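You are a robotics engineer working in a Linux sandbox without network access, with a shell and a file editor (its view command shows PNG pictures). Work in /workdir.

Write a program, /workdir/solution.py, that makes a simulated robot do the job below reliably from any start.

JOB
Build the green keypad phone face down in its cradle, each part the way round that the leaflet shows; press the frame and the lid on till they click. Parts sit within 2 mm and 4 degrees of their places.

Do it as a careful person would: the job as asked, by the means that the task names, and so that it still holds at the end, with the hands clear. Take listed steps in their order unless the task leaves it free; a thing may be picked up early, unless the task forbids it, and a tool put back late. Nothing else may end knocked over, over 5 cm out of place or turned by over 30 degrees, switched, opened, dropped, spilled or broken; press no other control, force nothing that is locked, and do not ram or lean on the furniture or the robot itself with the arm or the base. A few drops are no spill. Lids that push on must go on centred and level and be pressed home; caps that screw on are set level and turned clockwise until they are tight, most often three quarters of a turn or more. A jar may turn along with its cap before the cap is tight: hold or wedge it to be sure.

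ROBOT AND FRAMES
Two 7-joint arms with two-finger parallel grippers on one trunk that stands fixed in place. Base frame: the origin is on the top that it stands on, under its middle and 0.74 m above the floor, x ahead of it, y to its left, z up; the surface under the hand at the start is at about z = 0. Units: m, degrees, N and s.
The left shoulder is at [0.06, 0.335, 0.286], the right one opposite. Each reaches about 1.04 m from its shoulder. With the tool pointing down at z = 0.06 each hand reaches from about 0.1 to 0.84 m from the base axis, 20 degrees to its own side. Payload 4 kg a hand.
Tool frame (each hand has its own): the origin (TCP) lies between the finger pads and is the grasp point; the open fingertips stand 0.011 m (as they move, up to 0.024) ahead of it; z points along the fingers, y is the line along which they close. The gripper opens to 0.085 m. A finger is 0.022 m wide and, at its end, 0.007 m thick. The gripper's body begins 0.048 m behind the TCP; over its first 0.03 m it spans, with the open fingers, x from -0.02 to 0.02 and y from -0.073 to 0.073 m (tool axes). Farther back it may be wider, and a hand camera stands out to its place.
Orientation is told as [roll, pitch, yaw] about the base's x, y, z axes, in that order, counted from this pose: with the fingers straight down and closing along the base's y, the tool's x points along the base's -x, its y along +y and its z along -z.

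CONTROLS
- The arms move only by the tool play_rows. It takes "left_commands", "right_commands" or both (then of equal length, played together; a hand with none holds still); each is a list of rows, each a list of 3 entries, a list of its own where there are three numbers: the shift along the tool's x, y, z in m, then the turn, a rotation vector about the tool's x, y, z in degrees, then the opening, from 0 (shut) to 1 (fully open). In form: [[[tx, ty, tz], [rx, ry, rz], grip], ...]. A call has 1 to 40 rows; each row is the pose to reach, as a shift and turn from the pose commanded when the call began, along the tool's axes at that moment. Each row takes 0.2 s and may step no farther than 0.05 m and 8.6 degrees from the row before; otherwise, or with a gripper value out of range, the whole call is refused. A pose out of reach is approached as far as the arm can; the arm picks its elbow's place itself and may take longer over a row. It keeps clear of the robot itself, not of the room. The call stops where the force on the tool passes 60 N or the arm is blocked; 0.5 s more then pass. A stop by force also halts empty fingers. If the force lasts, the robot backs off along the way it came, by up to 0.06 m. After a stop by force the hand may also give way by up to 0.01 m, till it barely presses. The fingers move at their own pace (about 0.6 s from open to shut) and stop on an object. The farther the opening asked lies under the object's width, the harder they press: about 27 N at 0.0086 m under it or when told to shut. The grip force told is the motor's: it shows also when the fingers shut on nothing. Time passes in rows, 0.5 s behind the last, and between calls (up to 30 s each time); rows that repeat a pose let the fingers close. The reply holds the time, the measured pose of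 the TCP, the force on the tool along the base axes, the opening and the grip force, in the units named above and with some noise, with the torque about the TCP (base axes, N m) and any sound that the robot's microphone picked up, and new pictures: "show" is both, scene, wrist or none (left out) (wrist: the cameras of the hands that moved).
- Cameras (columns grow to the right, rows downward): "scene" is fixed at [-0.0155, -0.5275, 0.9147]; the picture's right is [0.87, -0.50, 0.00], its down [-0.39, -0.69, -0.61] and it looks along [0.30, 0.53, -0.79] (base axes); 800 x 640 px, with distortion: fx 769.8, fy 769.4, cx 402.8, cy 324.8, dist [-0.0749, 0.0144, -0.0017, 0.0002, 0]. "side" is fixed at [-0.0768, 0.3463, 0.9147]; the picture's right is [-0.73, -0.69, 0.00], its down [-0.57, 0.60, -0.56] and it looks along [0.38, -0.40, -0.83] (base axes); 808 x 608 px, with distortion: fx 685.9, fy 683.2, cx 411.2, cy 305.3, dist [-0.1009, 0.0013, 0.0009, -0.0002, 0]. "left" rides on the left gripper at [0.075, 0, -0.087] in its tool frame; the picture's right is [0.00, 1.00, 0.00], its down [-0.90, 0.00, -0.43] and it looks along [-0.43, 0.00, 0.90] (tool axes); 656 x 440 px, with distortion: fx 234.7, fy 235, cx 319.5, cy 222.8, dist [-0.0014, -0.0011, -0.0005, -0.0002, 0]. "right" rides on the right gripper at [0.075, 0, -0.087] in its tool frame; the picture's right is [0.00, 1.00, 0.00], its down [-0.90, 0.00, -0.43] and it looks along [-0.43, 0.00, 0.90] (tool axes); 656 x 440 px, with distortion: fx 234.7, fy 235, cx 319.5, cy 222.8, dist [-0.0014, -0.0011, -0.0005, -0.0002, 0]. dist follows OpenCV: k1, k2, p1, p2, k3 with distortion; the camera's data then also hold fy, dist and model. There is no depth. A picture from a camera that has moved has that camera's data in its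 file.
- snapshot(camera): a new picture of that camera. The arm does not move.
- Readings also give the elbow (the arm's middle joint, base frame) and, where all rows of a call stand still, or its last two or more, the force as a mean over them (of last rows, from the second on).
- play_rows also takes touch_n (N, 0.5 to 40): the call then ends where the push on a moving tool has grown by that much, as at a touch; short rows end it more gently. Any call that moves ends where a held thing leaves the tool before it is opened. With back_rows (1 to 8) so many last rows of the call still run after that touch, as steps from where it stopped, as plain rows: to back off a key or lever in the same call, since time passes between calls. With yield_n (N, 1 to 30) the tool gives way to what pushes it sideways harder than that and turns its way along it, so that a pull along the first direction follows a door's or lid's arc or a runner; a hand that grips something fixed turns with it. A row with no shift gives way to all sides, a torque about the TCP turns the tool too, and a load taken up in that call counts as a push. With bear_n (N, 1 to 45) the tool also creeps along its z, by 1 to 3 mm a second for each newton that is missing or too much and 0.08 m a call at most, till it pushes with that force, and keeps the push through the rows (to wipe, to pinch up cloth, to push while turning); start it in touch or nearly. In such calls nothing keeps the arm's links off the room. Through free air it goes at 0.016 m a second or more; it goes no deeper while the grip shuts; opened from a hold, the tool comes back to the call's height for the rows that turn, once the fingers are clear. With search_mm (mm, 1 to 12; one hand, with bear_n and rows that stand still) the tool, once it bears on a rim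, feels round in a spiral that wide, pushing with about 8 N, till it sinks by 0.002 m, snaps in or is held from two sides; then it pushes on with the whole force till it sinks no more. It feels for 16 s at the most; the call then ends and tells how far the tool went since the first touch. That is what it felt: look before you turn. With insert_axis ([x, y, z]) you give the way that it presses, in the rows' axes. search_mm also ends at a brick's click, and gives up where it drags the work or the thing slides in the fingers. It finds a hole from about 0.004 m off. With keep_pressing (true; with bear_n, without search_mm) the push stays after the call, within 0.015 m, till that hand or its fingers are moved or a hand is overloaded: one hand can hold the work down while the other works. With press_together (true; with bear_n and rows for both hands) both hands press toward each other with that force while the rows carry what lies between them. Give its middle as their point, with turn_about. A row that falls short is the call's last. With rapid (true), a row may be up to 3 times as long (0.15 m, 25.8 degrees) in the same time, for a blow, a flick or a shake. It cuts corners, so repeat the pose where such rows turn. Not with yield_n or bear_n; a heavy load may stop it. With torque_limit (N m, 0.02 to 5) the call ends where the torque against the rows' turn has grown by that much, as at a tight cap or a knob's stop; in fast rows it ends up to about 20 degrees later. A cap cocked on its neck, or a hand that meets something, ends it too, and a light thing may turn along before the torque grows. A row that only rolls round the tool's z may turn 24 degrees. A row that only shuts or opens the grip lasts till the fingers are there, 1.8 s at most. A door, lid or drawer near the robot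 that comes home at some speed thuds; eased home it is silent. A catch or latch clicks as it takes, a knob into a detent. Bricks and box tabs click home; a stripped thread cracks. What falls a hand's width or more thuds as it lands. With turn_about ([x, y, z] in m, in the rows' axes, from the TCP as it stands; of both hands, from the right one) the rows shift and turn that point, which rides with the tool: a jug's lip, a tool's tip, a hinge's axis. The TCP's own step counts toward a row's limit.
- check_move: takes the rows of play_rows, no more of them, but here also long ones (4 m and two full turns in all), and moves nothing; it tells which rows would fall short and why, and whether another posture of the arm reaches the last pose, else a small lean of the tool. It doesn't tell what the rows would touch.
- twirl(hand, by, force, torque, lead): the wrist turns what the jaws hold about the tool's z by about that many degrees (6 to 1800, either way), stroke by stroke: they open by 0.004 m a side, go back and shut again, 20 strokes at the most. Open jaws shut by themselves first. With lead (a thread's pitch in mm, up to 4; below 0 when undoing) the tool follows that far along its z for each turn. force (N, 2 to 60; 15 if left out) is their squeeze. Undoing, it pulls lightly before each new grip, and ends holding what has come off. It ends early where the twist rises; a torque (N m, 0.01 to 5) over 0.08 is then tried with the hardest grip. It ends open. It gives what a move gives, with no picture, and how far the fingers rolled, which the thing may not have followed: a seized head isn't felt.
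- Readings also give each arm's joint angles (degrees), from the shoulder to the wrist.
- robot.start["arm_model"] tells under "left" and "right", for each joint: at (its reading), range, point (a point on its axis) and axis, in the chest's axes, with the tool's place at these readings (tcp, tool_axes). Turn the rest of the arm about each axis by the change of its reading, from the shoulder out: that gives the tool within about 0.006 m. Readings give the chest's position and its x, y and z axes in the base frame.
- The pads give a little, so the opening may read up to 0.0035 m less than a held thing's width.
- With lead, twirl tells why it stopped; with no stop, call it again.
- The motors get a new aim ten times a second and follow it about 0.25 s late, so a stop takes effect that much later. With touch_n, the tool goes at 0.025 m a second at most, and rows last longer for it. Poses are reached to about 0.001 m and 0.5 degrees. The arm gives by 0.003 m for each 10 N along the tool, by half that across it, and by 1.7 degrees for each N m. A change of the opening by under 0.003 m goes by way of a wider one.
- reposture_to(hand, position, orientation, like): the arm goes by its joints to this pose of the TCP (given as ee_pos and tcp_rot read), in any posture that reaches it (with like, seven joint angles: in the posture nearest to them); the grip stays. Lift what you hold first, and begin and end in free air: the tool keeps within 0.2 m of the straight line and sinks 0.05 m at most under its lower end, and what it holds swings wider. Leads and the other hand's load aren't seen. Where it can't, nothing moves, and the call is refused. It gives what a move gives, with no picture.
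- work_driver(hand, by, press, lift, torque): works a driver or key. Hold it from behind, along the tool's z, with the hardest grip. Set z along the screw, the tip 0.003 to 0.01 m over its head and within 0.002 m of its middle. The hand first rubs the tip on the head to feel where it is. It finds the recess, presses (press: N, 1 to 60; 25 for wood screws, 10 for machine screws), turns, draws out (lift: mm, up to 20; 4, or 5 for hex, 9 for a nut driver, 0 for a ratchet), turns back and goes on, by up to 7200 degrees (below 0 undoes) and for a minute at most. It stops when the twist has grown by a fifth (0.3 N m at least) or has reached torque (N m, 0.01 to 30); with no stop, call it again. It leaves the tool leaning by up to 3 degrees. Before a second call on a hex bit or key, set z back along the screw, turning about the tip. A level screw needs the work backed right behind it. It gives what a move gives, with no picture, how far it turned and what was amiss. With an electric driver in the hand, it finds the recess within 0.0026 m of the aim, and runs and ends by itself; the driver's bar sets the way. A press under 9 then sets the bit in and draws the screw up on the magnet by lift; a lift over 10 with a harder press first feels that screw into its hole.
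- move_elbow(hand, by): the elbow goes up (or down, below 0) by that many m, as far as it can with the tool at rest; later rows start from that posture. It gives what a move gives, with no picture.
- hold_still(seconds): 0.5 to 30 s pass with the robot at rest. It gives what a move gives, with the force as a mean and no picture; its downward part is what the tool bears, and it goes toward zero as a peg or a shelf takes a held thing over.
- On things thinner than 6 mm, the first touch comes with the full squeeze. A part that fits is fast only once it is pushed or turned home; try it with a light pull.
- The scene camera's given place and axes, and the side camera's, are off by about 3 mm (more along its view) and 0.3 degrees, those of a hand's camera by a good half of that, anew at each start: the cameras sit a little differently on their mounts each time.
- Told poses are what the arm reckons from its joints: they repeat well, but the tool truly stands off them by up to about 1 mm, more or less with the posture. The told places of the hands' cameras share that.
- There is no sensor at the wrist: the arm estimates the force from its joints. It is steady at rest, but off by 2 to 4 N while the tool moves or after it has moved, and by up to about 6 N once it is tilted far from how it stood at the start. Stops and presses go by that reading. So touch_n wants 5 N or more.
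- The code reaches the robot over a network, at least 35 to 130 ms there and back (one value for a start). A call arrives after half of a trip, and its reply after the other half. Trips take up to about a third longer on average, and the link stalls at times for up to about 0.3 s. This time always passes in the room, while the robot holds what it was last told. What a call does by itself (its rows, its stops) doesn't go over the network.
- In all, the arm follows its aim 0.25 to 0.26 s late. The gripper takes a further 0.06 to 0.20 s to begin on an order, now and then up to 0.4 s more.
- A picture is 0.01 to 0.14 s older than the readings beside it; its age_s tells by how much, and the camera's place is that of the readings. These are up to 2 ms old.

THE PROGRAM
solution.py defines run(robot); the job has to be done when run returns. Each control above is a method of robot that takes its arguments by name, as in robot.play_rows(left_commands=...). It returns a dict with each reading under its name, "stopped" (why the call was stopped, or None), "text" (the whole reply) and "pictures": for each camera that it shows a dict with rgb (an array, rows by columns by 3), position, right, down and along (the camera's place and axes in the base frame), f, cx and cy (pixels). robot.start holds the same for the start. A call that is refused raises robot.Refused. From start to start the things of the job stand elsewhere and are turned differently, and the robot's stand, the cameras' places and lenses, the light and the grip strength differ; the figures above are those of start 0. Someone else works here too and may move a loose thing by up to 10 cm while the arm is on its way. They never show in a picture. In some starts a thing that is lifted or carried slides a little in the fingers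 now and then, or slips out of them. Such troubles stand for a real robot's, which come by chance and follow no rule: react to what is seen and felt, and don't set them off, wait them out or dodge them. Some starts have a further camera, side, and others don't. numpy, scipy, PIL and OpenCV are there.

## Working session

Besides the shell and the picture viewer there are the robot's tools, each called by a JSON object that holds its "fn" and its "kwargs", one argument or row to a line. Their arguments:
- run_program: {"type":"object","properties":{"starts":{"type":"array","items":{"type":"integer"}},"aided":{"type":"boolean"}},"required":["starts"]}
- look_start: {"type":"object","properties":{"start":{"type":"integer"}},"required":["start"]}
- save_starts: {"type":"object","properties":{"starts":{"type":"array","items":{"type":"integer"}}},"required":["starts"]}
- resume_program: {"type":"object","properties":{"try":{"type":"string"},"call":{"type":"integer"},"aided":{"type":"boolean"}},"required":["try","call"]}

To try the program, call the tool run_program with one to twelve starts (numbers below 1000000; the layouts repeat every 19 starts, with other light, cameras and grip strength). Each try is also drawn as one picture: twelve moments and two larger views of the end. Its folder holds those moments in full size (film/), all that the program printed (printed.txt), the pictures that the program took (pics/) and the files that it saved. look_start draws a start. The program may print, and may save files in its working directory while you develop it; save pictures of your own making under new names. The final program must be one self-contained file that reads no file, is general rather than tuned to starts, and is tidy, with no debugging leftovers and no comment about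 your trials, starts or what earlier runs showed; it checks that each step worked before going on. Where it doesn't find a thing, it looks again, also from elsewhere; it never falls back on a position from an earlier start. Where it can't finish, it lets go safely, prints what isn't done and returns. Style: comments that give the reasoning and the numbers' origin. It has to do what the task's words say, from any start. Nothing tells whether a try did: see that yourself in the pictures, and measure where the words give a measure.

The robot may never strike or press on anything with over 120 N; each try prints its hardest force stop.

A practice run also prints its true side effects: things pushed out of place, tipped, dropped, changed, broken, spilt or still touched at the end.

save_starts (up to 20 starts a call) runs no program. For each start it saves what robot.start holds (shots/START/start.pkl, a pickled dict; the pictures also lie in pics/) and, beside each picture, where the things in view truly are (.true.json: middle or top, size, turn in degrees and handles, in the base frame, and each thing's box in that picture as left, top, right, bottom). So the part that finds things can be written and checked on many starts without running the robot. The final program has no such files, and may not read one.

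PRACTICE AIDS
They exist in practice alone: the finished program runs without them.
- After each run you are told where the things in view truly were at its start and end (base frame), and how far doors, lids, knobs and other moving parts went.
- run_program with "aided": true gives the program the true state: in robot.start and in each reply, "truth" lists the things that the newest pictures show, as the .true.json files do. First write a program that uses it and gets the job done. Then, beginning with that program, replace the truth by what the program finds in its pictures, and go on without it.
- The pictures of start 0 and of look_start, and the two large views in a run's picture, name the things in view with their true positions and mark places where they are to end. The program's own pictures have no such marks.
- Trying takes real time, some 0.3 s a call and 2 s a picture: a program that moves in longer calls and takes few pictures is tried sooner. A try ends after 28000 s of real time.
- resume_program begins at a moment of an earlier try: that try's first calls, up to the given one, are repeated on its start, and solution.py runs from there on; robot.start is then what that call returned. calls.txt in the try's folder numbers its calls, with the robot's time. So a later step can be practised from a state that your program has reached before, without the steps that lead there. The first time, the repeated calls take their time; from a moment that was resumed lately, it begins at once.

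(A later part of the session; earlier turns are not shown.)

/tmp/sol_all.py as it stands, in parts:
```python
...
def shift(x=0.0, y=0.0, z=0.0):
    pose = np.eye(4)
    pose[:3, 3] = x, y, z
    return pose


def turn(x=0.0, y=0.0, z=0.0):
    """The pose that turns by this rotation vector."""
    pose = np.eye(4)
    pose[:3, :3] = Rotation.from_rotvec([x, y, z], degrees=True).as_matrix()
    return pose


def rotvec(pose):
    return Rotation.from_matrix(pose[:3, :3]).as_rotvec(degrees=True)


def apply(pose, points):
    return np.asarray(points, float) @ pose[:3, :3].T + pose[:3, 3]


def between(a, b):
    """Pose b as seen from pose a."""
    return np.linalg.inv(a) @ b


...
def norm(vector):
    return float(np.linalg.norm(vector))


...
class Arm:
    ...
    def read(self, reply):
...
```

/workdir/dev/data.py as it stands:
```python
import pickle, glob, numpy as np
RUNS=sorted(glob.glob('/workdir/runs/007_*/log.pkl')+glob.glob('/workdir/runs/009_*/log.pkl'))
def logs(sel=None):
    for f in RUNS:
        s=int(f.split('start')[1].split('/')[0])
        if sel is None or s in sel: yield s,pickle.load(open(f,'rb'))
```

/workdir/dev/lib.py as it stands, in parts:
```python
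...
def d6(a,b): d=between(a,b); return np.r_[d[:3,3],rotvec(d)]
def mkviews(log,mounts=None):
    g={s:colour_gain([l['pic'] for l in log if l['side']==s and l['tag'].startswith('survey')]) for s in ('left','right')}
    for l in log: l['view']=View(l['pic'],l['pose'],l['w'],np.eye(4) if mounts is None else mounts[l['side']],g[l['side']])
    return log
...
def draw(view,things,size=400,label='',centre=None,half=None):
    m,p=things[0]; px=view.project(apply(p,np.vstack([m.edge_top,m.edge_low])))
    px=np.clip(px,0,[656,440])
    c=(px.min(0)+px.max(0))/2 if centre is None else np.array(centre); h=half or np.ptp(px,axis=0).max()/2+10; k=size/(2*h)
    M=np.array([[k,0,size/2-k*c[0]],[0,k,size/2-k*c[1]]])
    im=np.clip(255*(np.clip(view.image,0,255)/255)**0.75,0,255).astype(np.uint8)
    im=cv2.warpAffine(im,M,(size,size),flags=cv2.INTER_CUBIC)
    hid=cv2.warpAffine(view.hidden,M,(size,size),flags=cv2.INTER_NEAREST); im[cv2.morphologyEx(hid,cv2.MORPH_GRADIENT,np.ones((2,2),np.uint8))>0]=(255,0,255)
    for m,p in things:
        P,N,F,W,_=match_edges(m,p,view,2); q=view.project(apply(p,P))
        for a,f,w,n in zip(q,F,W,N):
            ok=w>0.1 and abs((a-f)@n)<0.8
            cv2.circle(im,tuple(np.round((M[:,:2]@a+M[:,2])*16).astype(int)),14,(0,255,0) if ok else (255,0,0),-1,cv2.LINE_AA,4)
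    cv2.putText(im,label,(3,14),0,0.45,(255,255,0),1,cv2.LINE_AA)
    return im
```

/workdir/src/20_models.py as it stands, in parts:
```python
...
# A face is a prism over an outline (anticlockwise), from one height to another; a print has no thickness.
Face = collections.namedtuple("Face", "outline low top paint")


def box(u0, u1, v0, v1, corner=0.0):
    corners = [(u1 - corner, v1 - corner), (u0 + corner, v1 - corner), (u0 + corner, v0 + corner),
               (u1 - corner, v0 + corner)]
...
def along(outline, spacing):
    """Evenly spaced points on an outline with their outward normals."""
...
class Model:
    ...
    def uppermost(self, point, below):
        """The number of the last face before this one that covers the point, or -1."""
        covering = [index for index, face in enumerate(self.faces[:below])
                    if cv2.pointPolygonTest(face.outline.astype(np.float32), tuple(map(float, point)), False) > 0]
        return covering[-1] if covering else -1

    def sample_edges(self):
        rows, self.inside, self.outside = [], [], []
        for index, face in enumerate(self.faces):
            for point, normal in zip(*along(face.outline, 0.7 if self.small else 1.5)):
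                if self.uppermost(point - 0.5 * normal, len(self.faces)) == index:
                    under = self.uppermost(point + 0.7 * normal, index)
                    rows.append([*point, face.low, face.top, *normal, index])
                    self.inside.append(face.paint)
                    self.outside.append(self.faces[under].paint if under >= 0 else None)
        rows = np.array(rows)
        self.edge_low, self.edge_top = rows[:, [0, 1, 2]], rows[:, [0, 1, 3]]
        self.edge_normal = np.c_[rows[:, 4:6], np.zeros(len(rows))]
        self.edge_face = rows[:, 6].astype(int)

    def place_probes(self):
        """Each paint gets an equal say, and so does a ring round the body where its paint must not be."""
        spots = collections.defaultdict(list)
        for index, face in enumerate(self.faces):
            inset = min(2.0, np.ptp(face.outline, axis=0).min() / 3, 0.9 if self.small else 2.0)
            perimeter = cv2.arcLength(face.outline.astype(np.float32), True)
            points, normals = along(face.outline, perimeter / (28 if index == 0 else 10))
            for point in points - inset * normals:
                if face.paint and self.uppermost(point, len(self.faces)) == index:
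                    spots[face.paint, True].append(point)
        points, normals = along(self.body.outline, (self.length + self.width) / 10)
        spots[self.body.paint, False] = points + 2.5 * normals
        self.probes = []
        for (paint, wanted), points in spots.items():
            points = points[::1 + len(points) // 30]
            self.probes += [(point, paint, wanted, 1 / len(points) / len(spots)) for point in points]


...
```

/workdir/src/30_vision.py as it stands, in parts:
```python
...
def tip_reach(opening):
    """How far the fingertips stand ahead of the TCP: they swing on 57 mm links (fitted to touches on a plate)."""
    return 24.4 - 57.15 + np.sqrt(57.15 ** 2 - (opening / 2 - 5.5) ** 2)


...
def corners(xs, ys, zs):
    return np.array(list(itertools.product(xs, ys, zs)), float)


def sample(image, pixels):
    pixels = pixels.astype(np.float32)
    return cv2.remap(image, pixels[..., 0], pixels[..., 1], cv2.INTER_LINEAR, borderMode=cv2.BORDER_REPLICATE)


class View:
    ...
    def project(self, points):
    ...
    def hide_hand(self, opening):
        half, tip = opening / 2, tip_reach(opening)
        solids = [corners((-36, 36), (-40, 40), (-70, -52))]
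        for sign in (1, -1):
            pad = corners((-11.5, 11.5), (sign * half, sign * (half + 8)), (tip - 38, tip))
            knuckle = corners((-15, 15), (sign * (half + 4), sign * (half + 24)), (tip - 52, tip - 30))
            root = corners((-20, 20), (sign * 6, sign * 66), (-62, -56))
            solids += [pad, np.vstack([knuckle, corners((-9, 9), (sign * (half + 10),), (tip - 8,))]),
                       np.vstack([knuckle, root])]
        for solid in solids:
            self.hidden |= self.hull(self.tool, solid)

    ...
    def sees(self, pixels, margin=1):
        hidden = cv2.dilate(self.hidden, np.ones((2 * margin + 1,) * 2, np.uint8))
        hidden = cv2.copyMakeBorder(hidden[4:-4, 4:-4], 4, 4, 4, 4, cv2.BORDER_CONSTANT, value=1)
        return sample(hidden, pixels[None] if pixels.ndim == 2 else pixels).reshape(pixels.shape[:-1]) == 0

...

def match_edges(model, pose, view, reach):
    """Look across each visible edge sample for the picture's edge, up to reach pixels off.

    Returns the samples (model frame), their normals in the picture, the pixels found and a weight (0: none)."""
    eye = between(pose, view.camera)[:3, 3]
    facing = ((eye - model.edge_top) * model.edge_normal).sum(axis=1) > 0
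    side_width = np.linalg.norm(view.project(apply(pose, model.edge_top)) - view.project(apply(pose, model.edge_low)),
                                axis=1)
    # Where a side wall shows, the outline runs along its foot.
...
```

View /workdir/out/a.png

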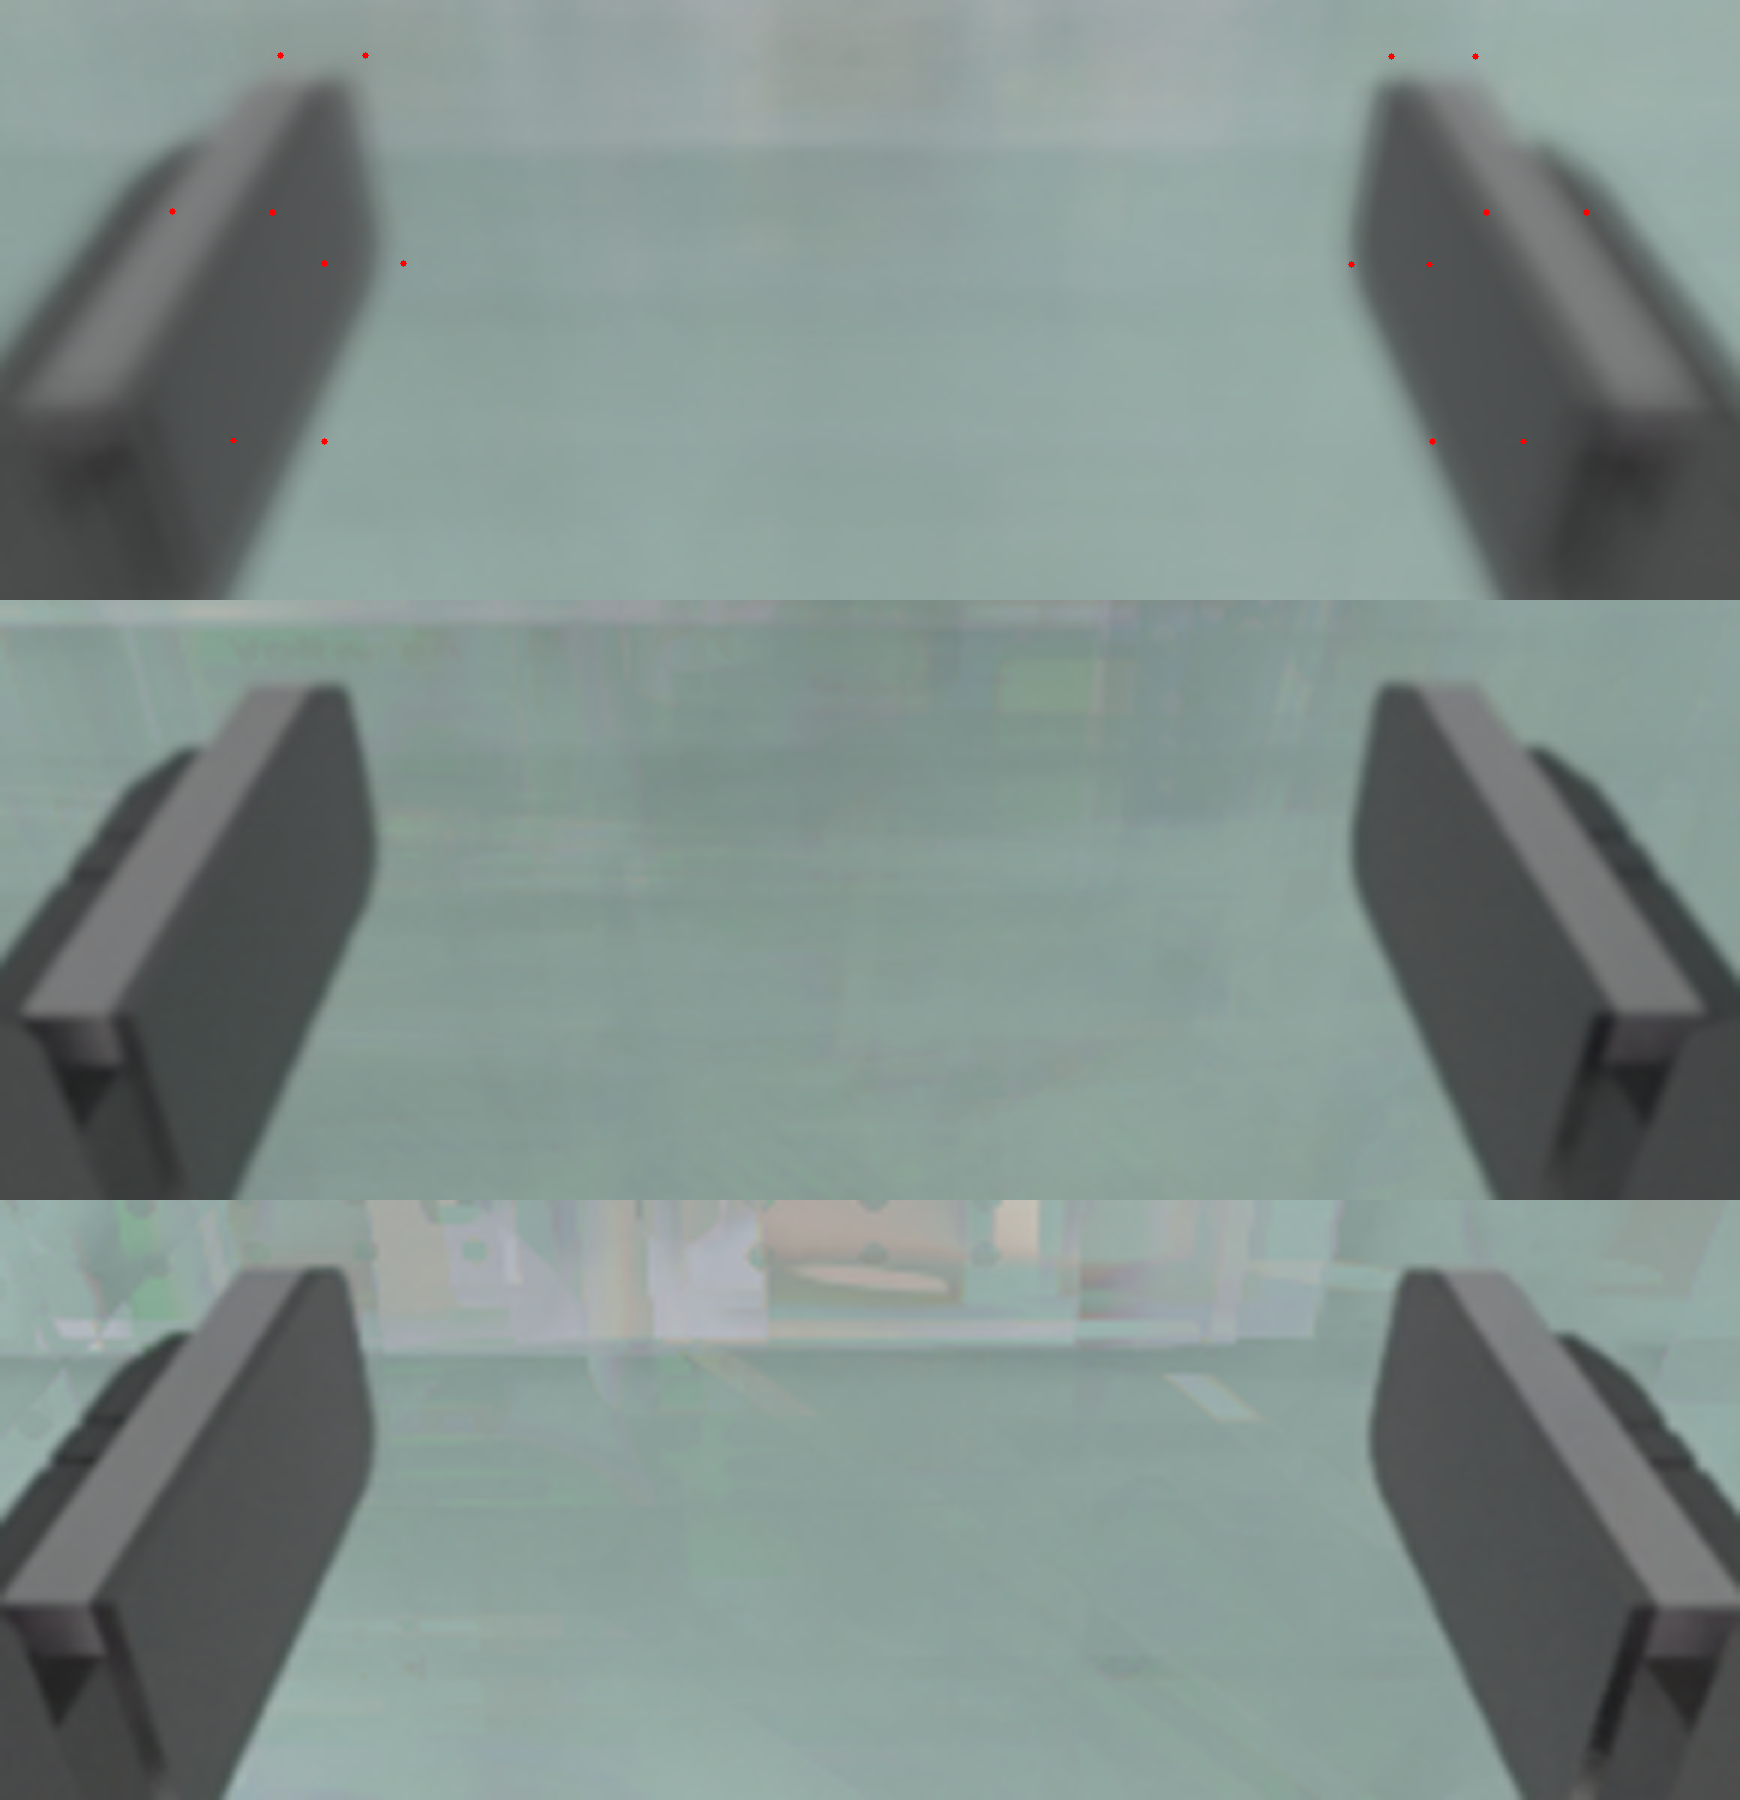

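```bash
cd /workdir; python3 - <<'E'
s=open('src/20_models.py').read()
a=s.index('    def sample_edges'); b=s.index('    def place_probes')
s=s[:a]+'''    def sample_edges(self):
        samples = []
        for index, face in enumerate(self.faces):
            narrow = not self.small and np.ptp(face.outline, axis=0).min() < 3
            for point, normal in zip(*along(face.outline, 0.7 if self.small else 1.5)):
                if self.uppermost(point - 0.5 * normal, len(self.faces)) == index:
                    under = self.uppermost(point + 0.7 * normal, index)
                    samples.append(((*point, face.low), (*point, face.top), (*normal, 0), (-normal[1], normal[0], 0),
                                    face.paint or "", under >= 0 and self.faces[under].paint or "", narrow, index))
        self.edges = Edges(*map(np.array, zip(*samples)))

'''+s[b:]
s=s.replace('''Face = collections.namedtuple("Face", "outline low top paint")
''','''Face = collections.namedtuple("Face", "outline low top paint")
# Samples of edges: foot and top of the wall, the directions outward and along, the paints on both sides, and
# whether the edge belongs to a narrow stripe, which a rough pose would mistake for its neighbour.
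Edges = collections.namedtuple("Edges", "low top normal tangent inside outside narrow face")
''')
open('src/20_models.py','w').write(s)
s=open('src/30_vision.py').read()
a=s.index('def match_edges')
s=s[:a]+'''def match_edges(edges, pose, view, reach):
    """Look across each visible edge sample for the picture's edge, up to reach pixels off.

    Returns the samples (model frame), their normals in the picture, the pixels found and a weight (0: none)."""
    def pixels_of(points):
        return view.project(apply(pose, points))

    # Where a wall shows, the outline runs along its foot.
    facing = ((between(pose, view.camera)[:3, 3] - edges.top) * edges.normal).sum(axis=1) > 0
    points = np.where(facing[:, None], edges.low, edges.top)
    pixels = pixels_of(points)
    tangent = pixels_of(points + 0.1 * edges.tangent) - pixels
    tangent /= np.linalg.norm(tangent, axis=1, keepdims=True) + 1e-9
    normal = tangent[:, ::-1] * (-1, 1)
    normal *= np.sign(((pixels_of(points + 0.1 * edges.normal) - pixels) * normal).sum(axis=1, keepdims=True))
    offsets = np.arange(-reach - 2, reach + 2.01, 0.5)
    line = pixels[:, None] + offsets[:, None] * normal[:, None]
    profile = sum(sample(view.image, line + side * tangent[:, None]) for side in (-0.8, 0, 0.8)) / 3
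    slope = np.linalg.norm(profile[:, 2:] - profile[:, :-2], axis=2)[:, 2:-2]   # at offsets[3:-3]
    # Crossing outward, the inside paint has to end or the outside paint has to begin.
    change = np.zeros_like(slope)
    for paints, sign in ((edges.inside, 1), (edges.outside, -1)):
        for paint in set(paints) - {""}:
            unlike = sample(view.unlike(paint), line[paints == paint])
            change[paints == paint] += sign * (unlike[:, 6:] - unlike[:, :-6])
    peaks = (slope[:, 1:-1] >= slope[:, :-2]) & (slope[:, 1:-1] > slope[:, 2:])
    merit = peaks * np.sqrt(slope[:, 1:-1]) * np.clip(change[:, 1:-1] + 0.15, 0, 0.8)
    merit *= np.exp(-0.5 * (offsets[4:-4] / reach) ** 2)
    at, rows = merit.argmax(axis=1), np.arange(len(points))
    before, peak, after = (slope[rows, at + k] for k in range(3))
    offset = offsets[4 + at] + 0.25 * (before - after) / np.minimum(before - 2 * peak + after, -1e-6)
    weight = np.clip((peak - 3) / 12, 0, 1) * np.clip(change[rows, at + 1] * 2 + 0.3, 0, 1) * peaks[rows, at]
    used = view.sees(pixels, 3) & ~(edges.narrow & (reach > 2))
    extra = dict(face=edges.face[used], index=rows[used], facing=(facing*abs(((pixels_of(edges.top)-pixels)*normal).sum(1)))[used])
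    return points[used], normal[used], (pixels + offset[:, None] * normal)[used], weight[used], extra


def nudged(pose, step):
    return pose @ shift(*step[:3]) @ turn(*step[3:])


def fit(edges, views, pose, spread, prior=None, rough=4):
    """Bring the edges onto the pictures' edges, from a pose that is up to rough pixels off. The pose is also drawn
    toward the prior one (else the first), with this spread along and about its own axes.

    Returns the pose and the share of the visible edge that was found there."""
    prior, spread = pose if prior is None else prior, np.array(spread, float)
    for reach in (rough, rough, 3, 2, 2):
        tolerance = reach if reach > 2 else 1.0
        matches = [(view, *match_edges(edges, pose, view, reach)[:4]) for view in views]
        weight = np.concatenate([match[4] for match in matches])
        if weight.sum() < 8:
            return pose, 0.0

        def misses(pose):
            return np.concatenate([((view.project(apply(pose, points)) - found) * normal).sum(axis=1)
                                   for view, points, normal, found, _ in matches])

        for _ in range(3):
            miss = misses(pose)
            slopes = np.array([(misses(nudged(pose, step)) - miss) / 0.01 for step in np.eye(6) * 0.01]).T
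            trust = weight * np.clip(1 - (miss / tolerance) ** 2, 0, 1) ** 2
            # Neighbouring samples err alike: a picture counts as 20 measurements, each good to 0.25 pixels.
            trust *= 20 * len(views) / len(miss) / 0.25 ** 2
            drift = between(prior, pose)
            drift = np.r_[drift[:3, 3], rotvec(drift)]
            system = slopes.T @ (slopes * trust[:, None]) + np.diag(spread ** -2)
            pose = nudged(pose, np.linalg.solve(system, -slopes.T @ (trust * miss) - drift / spread ** 2))
    return pose, float(np.mean((abs(misses(pose)) < 0.8) & (weight > 0.1)))


def pad_edges(opening):
    """The outline of the two finger pads as their camera sees it (tool frame): far side, tip and tip's end."""
    tip, samples = tip_reach(opening) + PAD[0], []
    for y, outward in ((opening / 2, 1), (-opening / 2, -1)):
        for start, end, normal in (((PAD[1], y, tip - 28), (PAD[1], y, tip - 5), (-1, 0, 0)),
                                   ((-6, y, tip), (7, y, tip), (0, 0, 1)),
                                   ((PAD[2], y + 2 * outward, tip), (PAD[2], y + 6 * outward, tip), (0, 0, 1))):
            way = np.subtract(end, start)
            samples += [(point, point, normal, way / norm(way), "rubber", "", False, len(samples))
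                        for point in np.linspace(start, end, 14)]
    return Edges(*map(np.array, zip(*samples)))

PAD = [-0.5, -11, 10]


def find_mount(view, opening):
    """The camera's true place on its hand, from where it sees the finger pads; None if they do not show well."""
    bare = copy.copy(view)
    bare.hidden = np.zeros_like(view.hidden)
    # The hand cameras sit about 1 mm and 0.1 degrees an axis off their told places.
    seen, support = fit(pad_edges(opening), [bare], view.tool, (1.5, 1.5, 1.5, 0.1, 0.1, 0.1), rough=7)
    return between(seen, view.tool) if support > 0.7 else None
'''
s=s.replace("solids = [corners((-36, 36), (-40, 40), (-70, -52))]","solids = [corners((-20, 20), (-34, 34), (-70, -48))]")
s=s.replace("root = corners((-20, 20), (sign * 6, sign * 66), (-62, -56))","root = corners((-20, 20), (sign * 24, sign * 66), (-62, -56))")
open('src/30_vision.py','w').write(s)
s=open('src/20_models.py').read()
s=s.replace('''    "slate"''','''    "rubber": ((3.0, 4.30), (-0.12, 0.04), (-0.05, 0.08)),
    "slate"''')
open('src/20_models.py','w').write(s)
s=open('dev/lib.py').read()
s=s.replace("m.edge_top,m.edge_low","m.edges.top,m.edges.low").replace("match_edges(m,p","match_edges(m.edges,p")
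open('dev/lib.py','w').write(s)
E
cat > dev/f3.py <<'E'
from lib import *
M=[]
for s,log in logs():
    mkviews(log)
    for side in ('left','right'):
        ms=[find_mount(l['view'],l['w']) for l in log if l['side']==side and l['w']>84]
        a=np.array([d6(np.eye(4),m) for m in ms if m is not None])
        print(s,side,len(a),len(ms),np.median(a,0),a.std(0),'first',a[:2].mean(0)[:3]-np.median(a,0)[:3],np.std([l['w'] for l in log if l['side']==side]).round(2)); M.append(np.median(a,0))
M=np.array(M); print(M.mean(0),M.std(0))
E
python3 dev/f3.py
```

```text
1 left 1 22 [ 0.99  0.29  0.09 -0.08  0.02  0.11] [0. 0. 0. 0. 0. 0.] first [0. 0. 0.] 0.0
1 right 2 12 [-1.35  0.51  1.66  0.02  0.01  0.02] [0.22 0.   0.2  0.01 0.01 0.  ] first [0. 0. 0.] 0.0
12 left 2 16 [ 0.32 -0.74 -0.82  0.01  0.    0.  ] [0.64 0.57 0.49 0.02 0.01 0.  ] first [0. 0. 0.] 0.0
12 right 4 18 [ 0.19  1.71  1.64 -0.01 -0.01  0.  ] [1.06 0.14 0.08 0.03 0.01 0.04] first [1.25 0.05 0.09] 0.0
15 left 3 23 [-0.34 -0.04 -2.9  -0.16  0.02  0.15] [0.25 0.57 0.27 0.14 0.   0.15] first [ 0.01 -0.07 -0.12] 0.0
15 right 1 11 [ 1.7   1.65 -1.83  0.16  0.02 -0.16] [0. 0. 0. 0. 0. 0.] first [0. 0. 0.] 0.0
18 left 3 21 [ 0.01  0.3  -0.53  0.07 -0.01 -0.05] [0.57 0.34 0.11 0.12 0.02 0.11] first [-0.16 -0.34  0.09] 0.0
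18 right 1 13 [ 0.76 -0.31 -2.64 -0.03  0.01 -0.02] [0. 0. 0. 0. 0. 0.] first [0. 0. 0.] 0.0
4 left 1 21 [-0.14  0.34  0.94 -0.14  0.02  0.12] [0. 0. 0. 0. 0. 0.] first [0. 0. 0.] 0.0
4 right 1 11 [-0.48  2.37  0.35 -0.2  -0.03  0.19] [0. 0. 0. 0. 0. 0.] first [0. 0. 0.] 0.0
8 left 1 25 [-0.4   0.51  0.73 -0.    0.02  0.05] [0. 0. 0. 0. 0. 0.] first [0. 0. 0.] 0.0
numpy/_core/fromnumeric.py:3860: RuntimeWarning: Mean of empty slice.
  return _methods._mean(a, axis=axis, dtype=dtype,
numpy/_core/_methods.py:144: RuntimeWarning: invalid value encountered in scalar divide
  ret = ret.dtype.type(ret / rcount)
numpy/_core/_methods.py:222: RuntimeWarning: Degrees of freedom <= 0 for slice
  ret = _var(a, axis=axis, dtype=dtype, out=out, ddof=ddof,
numpy/_core/_methods.py:180: RuntimeWarning: invalid value encountered in divide
  arrmean = um.true_divide(arrmean, div, out=arrmean,
numpy/_core/_methods.py:214: RuntimeWarning: invalid value encountered in scalar divide
  ret = ret.dtype.type(ret / rcount)
/workdir/dev/f3.py:8: RuntimeWarning: Mean of empty slice.
  print(s,side,len(a),len(ms),np.median(a,0),a.std(0),'first',a[:2].mean(0)[:3]-np.median(a,0)[:3],np.std([l['w'] for l in log if l['side']==side]).round(2)); M.append(np.median(a,0))
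Traceback (most recent call last):
  File "/workdir/dev/f3.py", line 8, in <module>
    print(s,side,len(a),len(ms),np.median(a,0),a.std(0),'first',a[:2].mean(0)[:3]-np.median(a,0)[:3],np.std([l['w'] for l in log if l['side']==side]).round(2)); M.append(np.median(a,0))
                                                                ~~~~~~~~~~~~~^^^^
IndexError: invalid index to scalar variable.
```

```bash
cd /workdir; ls; ls src dev runs; cat src/10_head.py src/20_models.py
```

```text
dev
out
pics
runs
shots
solution.py
src
start0
dev:
base.py
cal1.py
col.py
collect.py
data.py
f1.py
f2.py
f3.py
kin0.py
lib.py
meas.py
t1.py
v1.py
v2.py
v3.py

runs:
002_start0
003_start0
004_start0
005_start0
006_start12
007_start1
007_start12
007_start15
007_start18
007_start4
007_start8
008_start12
008_start4
009_start0
009_start10
009_start14
009_start17
009_start23
009_start31
009_start5
009_start9

src:
10_head.py
20_models.py
30_vision.py
40_arm.py
import collections
import copy
import itertools

import cv2
import numpy as np
from scipy.spatial.transform import Rotation


# ------------------------------------------------------------------ poses

def shift(x=0.0, y=0.0, z=0.0):
    pose = np.eye(4)
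    pose[:3, 3] = x, y, z
    return pose


def turn(x=0.0, y=0.0, z=0.0):
    """The pose that turns by this rotation vector."""
    pose = np.eye(4)
    pose[:3, :3] = Rotation.from_rotvec([x, y, z], degrees=True).as_matrix()
    return pose


def rotvec(pose):
    return Rotation.from_matrix(pose[:3, :3]).as_rotvec(degrees=True)


def apply(pose, points):
    return np.asarray(points, float) @ pose[:3, :3].T + pose[:3, 3]


def between(a, b):
    """Pose b as seen from pose a."""
    return np.linalg.inv(a) @ b


def heading(pose):
    """Direction of a pose's x axis in the table plane (its y axis is read: that stays level when a tool leans)."""
    return np.degrees(np.arctan2(-pose[0, 1], pose[1, 1]))


def wrap(angle, period=360.0):
    return (angle + period / 2) % period - period / 2


def norm(vector):
    return float(np.linalg.norm(vector))


class Trouble(Exception):
    """A step did not work out; the text says what was seen or felt."""



# ------------------------------------------------------------------ what the things look like

# A paint is a box in the colour space of View: lightness, red over green, blue over yellow.
# The boxes hold what the hand cameras show of each surface in light and shade, once the mat is balanced.
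PAINTS = {
    "black": ((3.0, 4.35), (-0.10, 0.08), (-0.05, 0.20)),
    "rubber": ((3.0, 4.30), (-0.12, 0.04), (-0.05, 0.08)),
    "slate": ((3.9, 4.65), (-0.04, 0.04), (-0.02, 0.07)),
    "cream": ((4.9, 5.62), (0.00, 0.07), (-0.18, -0.07)),
    "white": ((4.8, 5.62), (-0.01, 0.06), (-0.07, 0.00)),
    "green": ((3.6, 5.00), (-0.80, -0.42), (-0.08, 0.03)),
    "blue": ((4.2, 5.00), (-0.48, -0.15), (0.28, 0.75)),
    "gold": ((4.5, 5.55), (0.10, 0.27), (-0.75, -0.35)),
    "orange": ((4.2, 5.20), (0.27, 0.58), (-1.30, -0.55)),
    "red": ((4.1, 5.00), (0.50, 1.10), (-0.60, -0.25)),
    "pale": ((4.8, 5.62), (-0.01, 0.25), (-0.15, 0.02)),   # a small bright patch into which red bleeds
    "mat": ((4.4, 5.30), (-0.27, -0.17), (0.01, 0.09)),
}

# A face is a prism over an outline (anticlockwise), from one height to another; a print has no thickness.
Face = collections.namedtuple("Face", "outline low top paint")
# Samples of edges: foot and top of the wall, the directions outward and along, the paints on both sides, and
# whether the edge belongs to a narrow stripe, which a rough pose would mistake for its neighbour.
Edges = collections.namedtuple("Edges", "low top normal tangent inside outside narrow face")


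def box(u0, u1, v0, v1, corner=0.0):
    corners = [(u1 - corner, v1 - corner), (u0 + corner, v1 - corner), (u0 + corner, v0 + corner),
               (u1 - corner, v0 + corner)]
    angles = np.radians(np.linspace(0, 90, 7 if corner else 1))
    return np.vstack([np.add(centre, corner * np.c_[np.cos(angles + k * np.pi / 2), np.sin(angles + k * np.pi / 2)])
                      for k, centre in enumerate(corners)])


def disc(u, v, radius):
    angles = np.linspace(0, 2 * np.pi, 48, endpoint=False)
    return np.c_[u + radius * np.cos(angles), v + radius * np.sin(angles)]


def along(outline, spacing):
    """Evenly spaced points on an outline with their outward normals."""
    sides = np.roll(outline, -1, axis=0) - outline
    lengths = np.linalg.norm(sides, axis=1)
    ends = np.cumsum(lengths)
    count = max(8, int(ends[-1] / spacing))
    runs = (np.arange(count) + 0.5) / count * ends[-1]
    index = np.searchsorted(ends, runs)
    direction = sides[index] / lengths[index, None]
    points = outline[index] + direction * (runs - ends[index] + lengths[index])[:, None]
    return points, direction[:, ::-1] * (1, -1)


class Model:
    """A thing as its body and the faces on it, in its own frame: u toward the phone's top end, v across, z up
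    from its underside. From these come probes (spots of known paint) and edge samples."""

    def __init__(self, name, faces, height=None):
        self.name, self.faces = name, faces
        self.body = faces[0]
        self.length, self.width = np.ptp(self.body.outline, axis=0)
        self.height = height or max(face.top for face in faces)
        self.small = self.length < 30
        self.sample_edges()
        self.place_probes()

    def uppermost(self, point, below):
        """The number of the last face before this one that covers the point, or -1."""
        covering = [index for index, face in enumerate(self.faces[:below])
                    if cv2.pointPolygonTest(face.outline.astype(np.float32), tuple(map(float, point)), False) > 0]
        return covering[-1] if covering else -1

    def sample_edges(self):
        samples = []
        for index, face in enumerate(self.faces):
            narrow = not self.small and np.ptp(face.outline, axis=0).min() < 3
            for point, normal in zip(*along(face.outline, 0.7 if self.small else 1.5)):
                if self.uppermost(point - 0.5 * normal, len(self.faces)) == index:
                    under = self.uppermost(point + 0.7 * normal, index)
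                    samples.append(((*point, face.low), (*point, face.top), (*normal, 0), (-normal[1], normal[0], 0),
                                    face.paint or "", under >= 0 and self.faces[under].paint or "", narrow, index))
        self.edges = Edges(*map(np.array, zip(*samples)))

    def place_probes(self):
        """Each paint gets an equal say, and so does a ring round the body where its paint must not be."""
        spots = collections.defaultdict(list)
        for index, face in enumerate(self.faces):
            inset = min(2.0, np.ptp(face.outline, axis=0).min() / 3, 0.9 if self.small else 2.0)
            perimeter = cv2.arcLength(face.outline.astype(np.float32), True)
            points, normals = along(face.outline, perimeter / (28 if index == 0 else 10))
            for point in points - inset * normals:
                if face.paint and self.uppermost(point, len(self.faces)) == index:
                    spots[face.paint, True].append(point)
        points, normals = along(self.body.outline, (self.length + self.width) / 10)
        spots[self.body.paint, False] = points + 2.5 * normals
        self.probes = []
        for (paint, wanted), points in spots.items():
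            points = points[::1 + len(points) // 30]
            self.probes += [(point, paint, wanted, 1 / len(points) / len(spots)) for point in points]


def printed(outline, height, paint):
    return Face(outline, height, height, paint)


# All sizes were measured in close pictures from the hand cameras.
PHONE = box(-63, 63, -27, 27, 7)
CRADLE = Model("cradle", [
    Face(box(-81, 81, -41, 41, 7), -12, 0, "cream"),
    printed(np.array([[80, 0], [70.3, 10], [70.3, -10]], float), 0, "red")])
SHELL = Model("front shell", [
    Face(PHONE, 0, 4, "green"),
    printed(box(-1.5, 41.5, -17.5, 17.5, 1), 1.5, "black"),
    printed(box(-51.5, -10.5, -19.5, 19.5, 3), 1.5, None)], height=8.4)
EARPIECE = Model("earpiece", [
    Face(box(-4.5, 4.5, -9, 9, 2), 0, 3, "black"),
    printed(box(-3.25, 3.25, -5.75, 5.75, 2.5), 3, "gold")])
DISPLAY = Model("display", [
    Face(box(-25, 25, -20, 20), 0, 3, "white"),
    printed(box(-25, -11, -12, 12), 3, "orange")])
KEYPAD = Model("keypad", [
    Face(box(-23, 23, -22, 22, 2.5), 0, 3, "white"),
    printed(box(17.2, 21.2, -15, 15), 3, "blue")]
    + [printed(disc(u, v, 1.7), 3, "black") for u in (-19, -11, -3, 5, 13) for v in (-13, 0, 13)])
LOGIC_BOARD = Model("logic board", [
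    Face(np.array([(60.3, 17.4), (53.3, 17.4), (53.3, 24.3), (-53.3, 24.3), (-53.3, 17.4), (-60.3, 17.4),
                   (-60.3, -17.4), (-53.3, -17.4), (-53.3, -24.3), (53.3, -24.3), (53.3, -17.4), (60.3, -17.4)]),
         0, 1.5, "blue"),
    printed(box(-47, -21, 0.5, 17, 1), 3, "gold"),
    printed(box(-1.5, 22.5, -13, 13, 1), 4.5, "white")])
FRAME = Model("middle frame", [Face(PHONE, 0, 7, "slate")]
              + [printed(box(-1.2, 4.2, v - 1.4, v + 1.4), 7, "gold") for v in (-6, -10, -14)], height=12)
MOTOR = Model("vibration motor", [
    Face(box(-8, 8, -3.5, 3.5, 1), 0, 6, "red"),
    printed(box(-4.2, 4.2, -2.1, 2.1), 6, "pale")])
CAMERA = Model("square camera", [
    Face(box(-5.5, 5.5, -5.5, 5.5, 1), 0, 4, "orange"),
    Face(disc(0, 0, 4.2), 4, 6, "black")])
LOUDSPEAKER = Model("loudspeaker", [
    Face(disc(0, 0, 10), 0, 6, "white"),
    printed(disc(0, 0, 8), 6, "black")])
BATTERY = Model("battery", [
    Face(box(-28, 28, -19, 19, 1.5), 0, 6, "cream"),
    printed(box(19, 28, -19, 19), 6, "red")])
LID = Model("lid", [Face(PHONE, 0, 9, "green"), printed(disc(51, 0, 6.5), 9, "black")]
            + [printed(box(u - 0.8, u + 0.8, -18, 18), 9, "slate") for u in range(-50, -15, 5)])
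```

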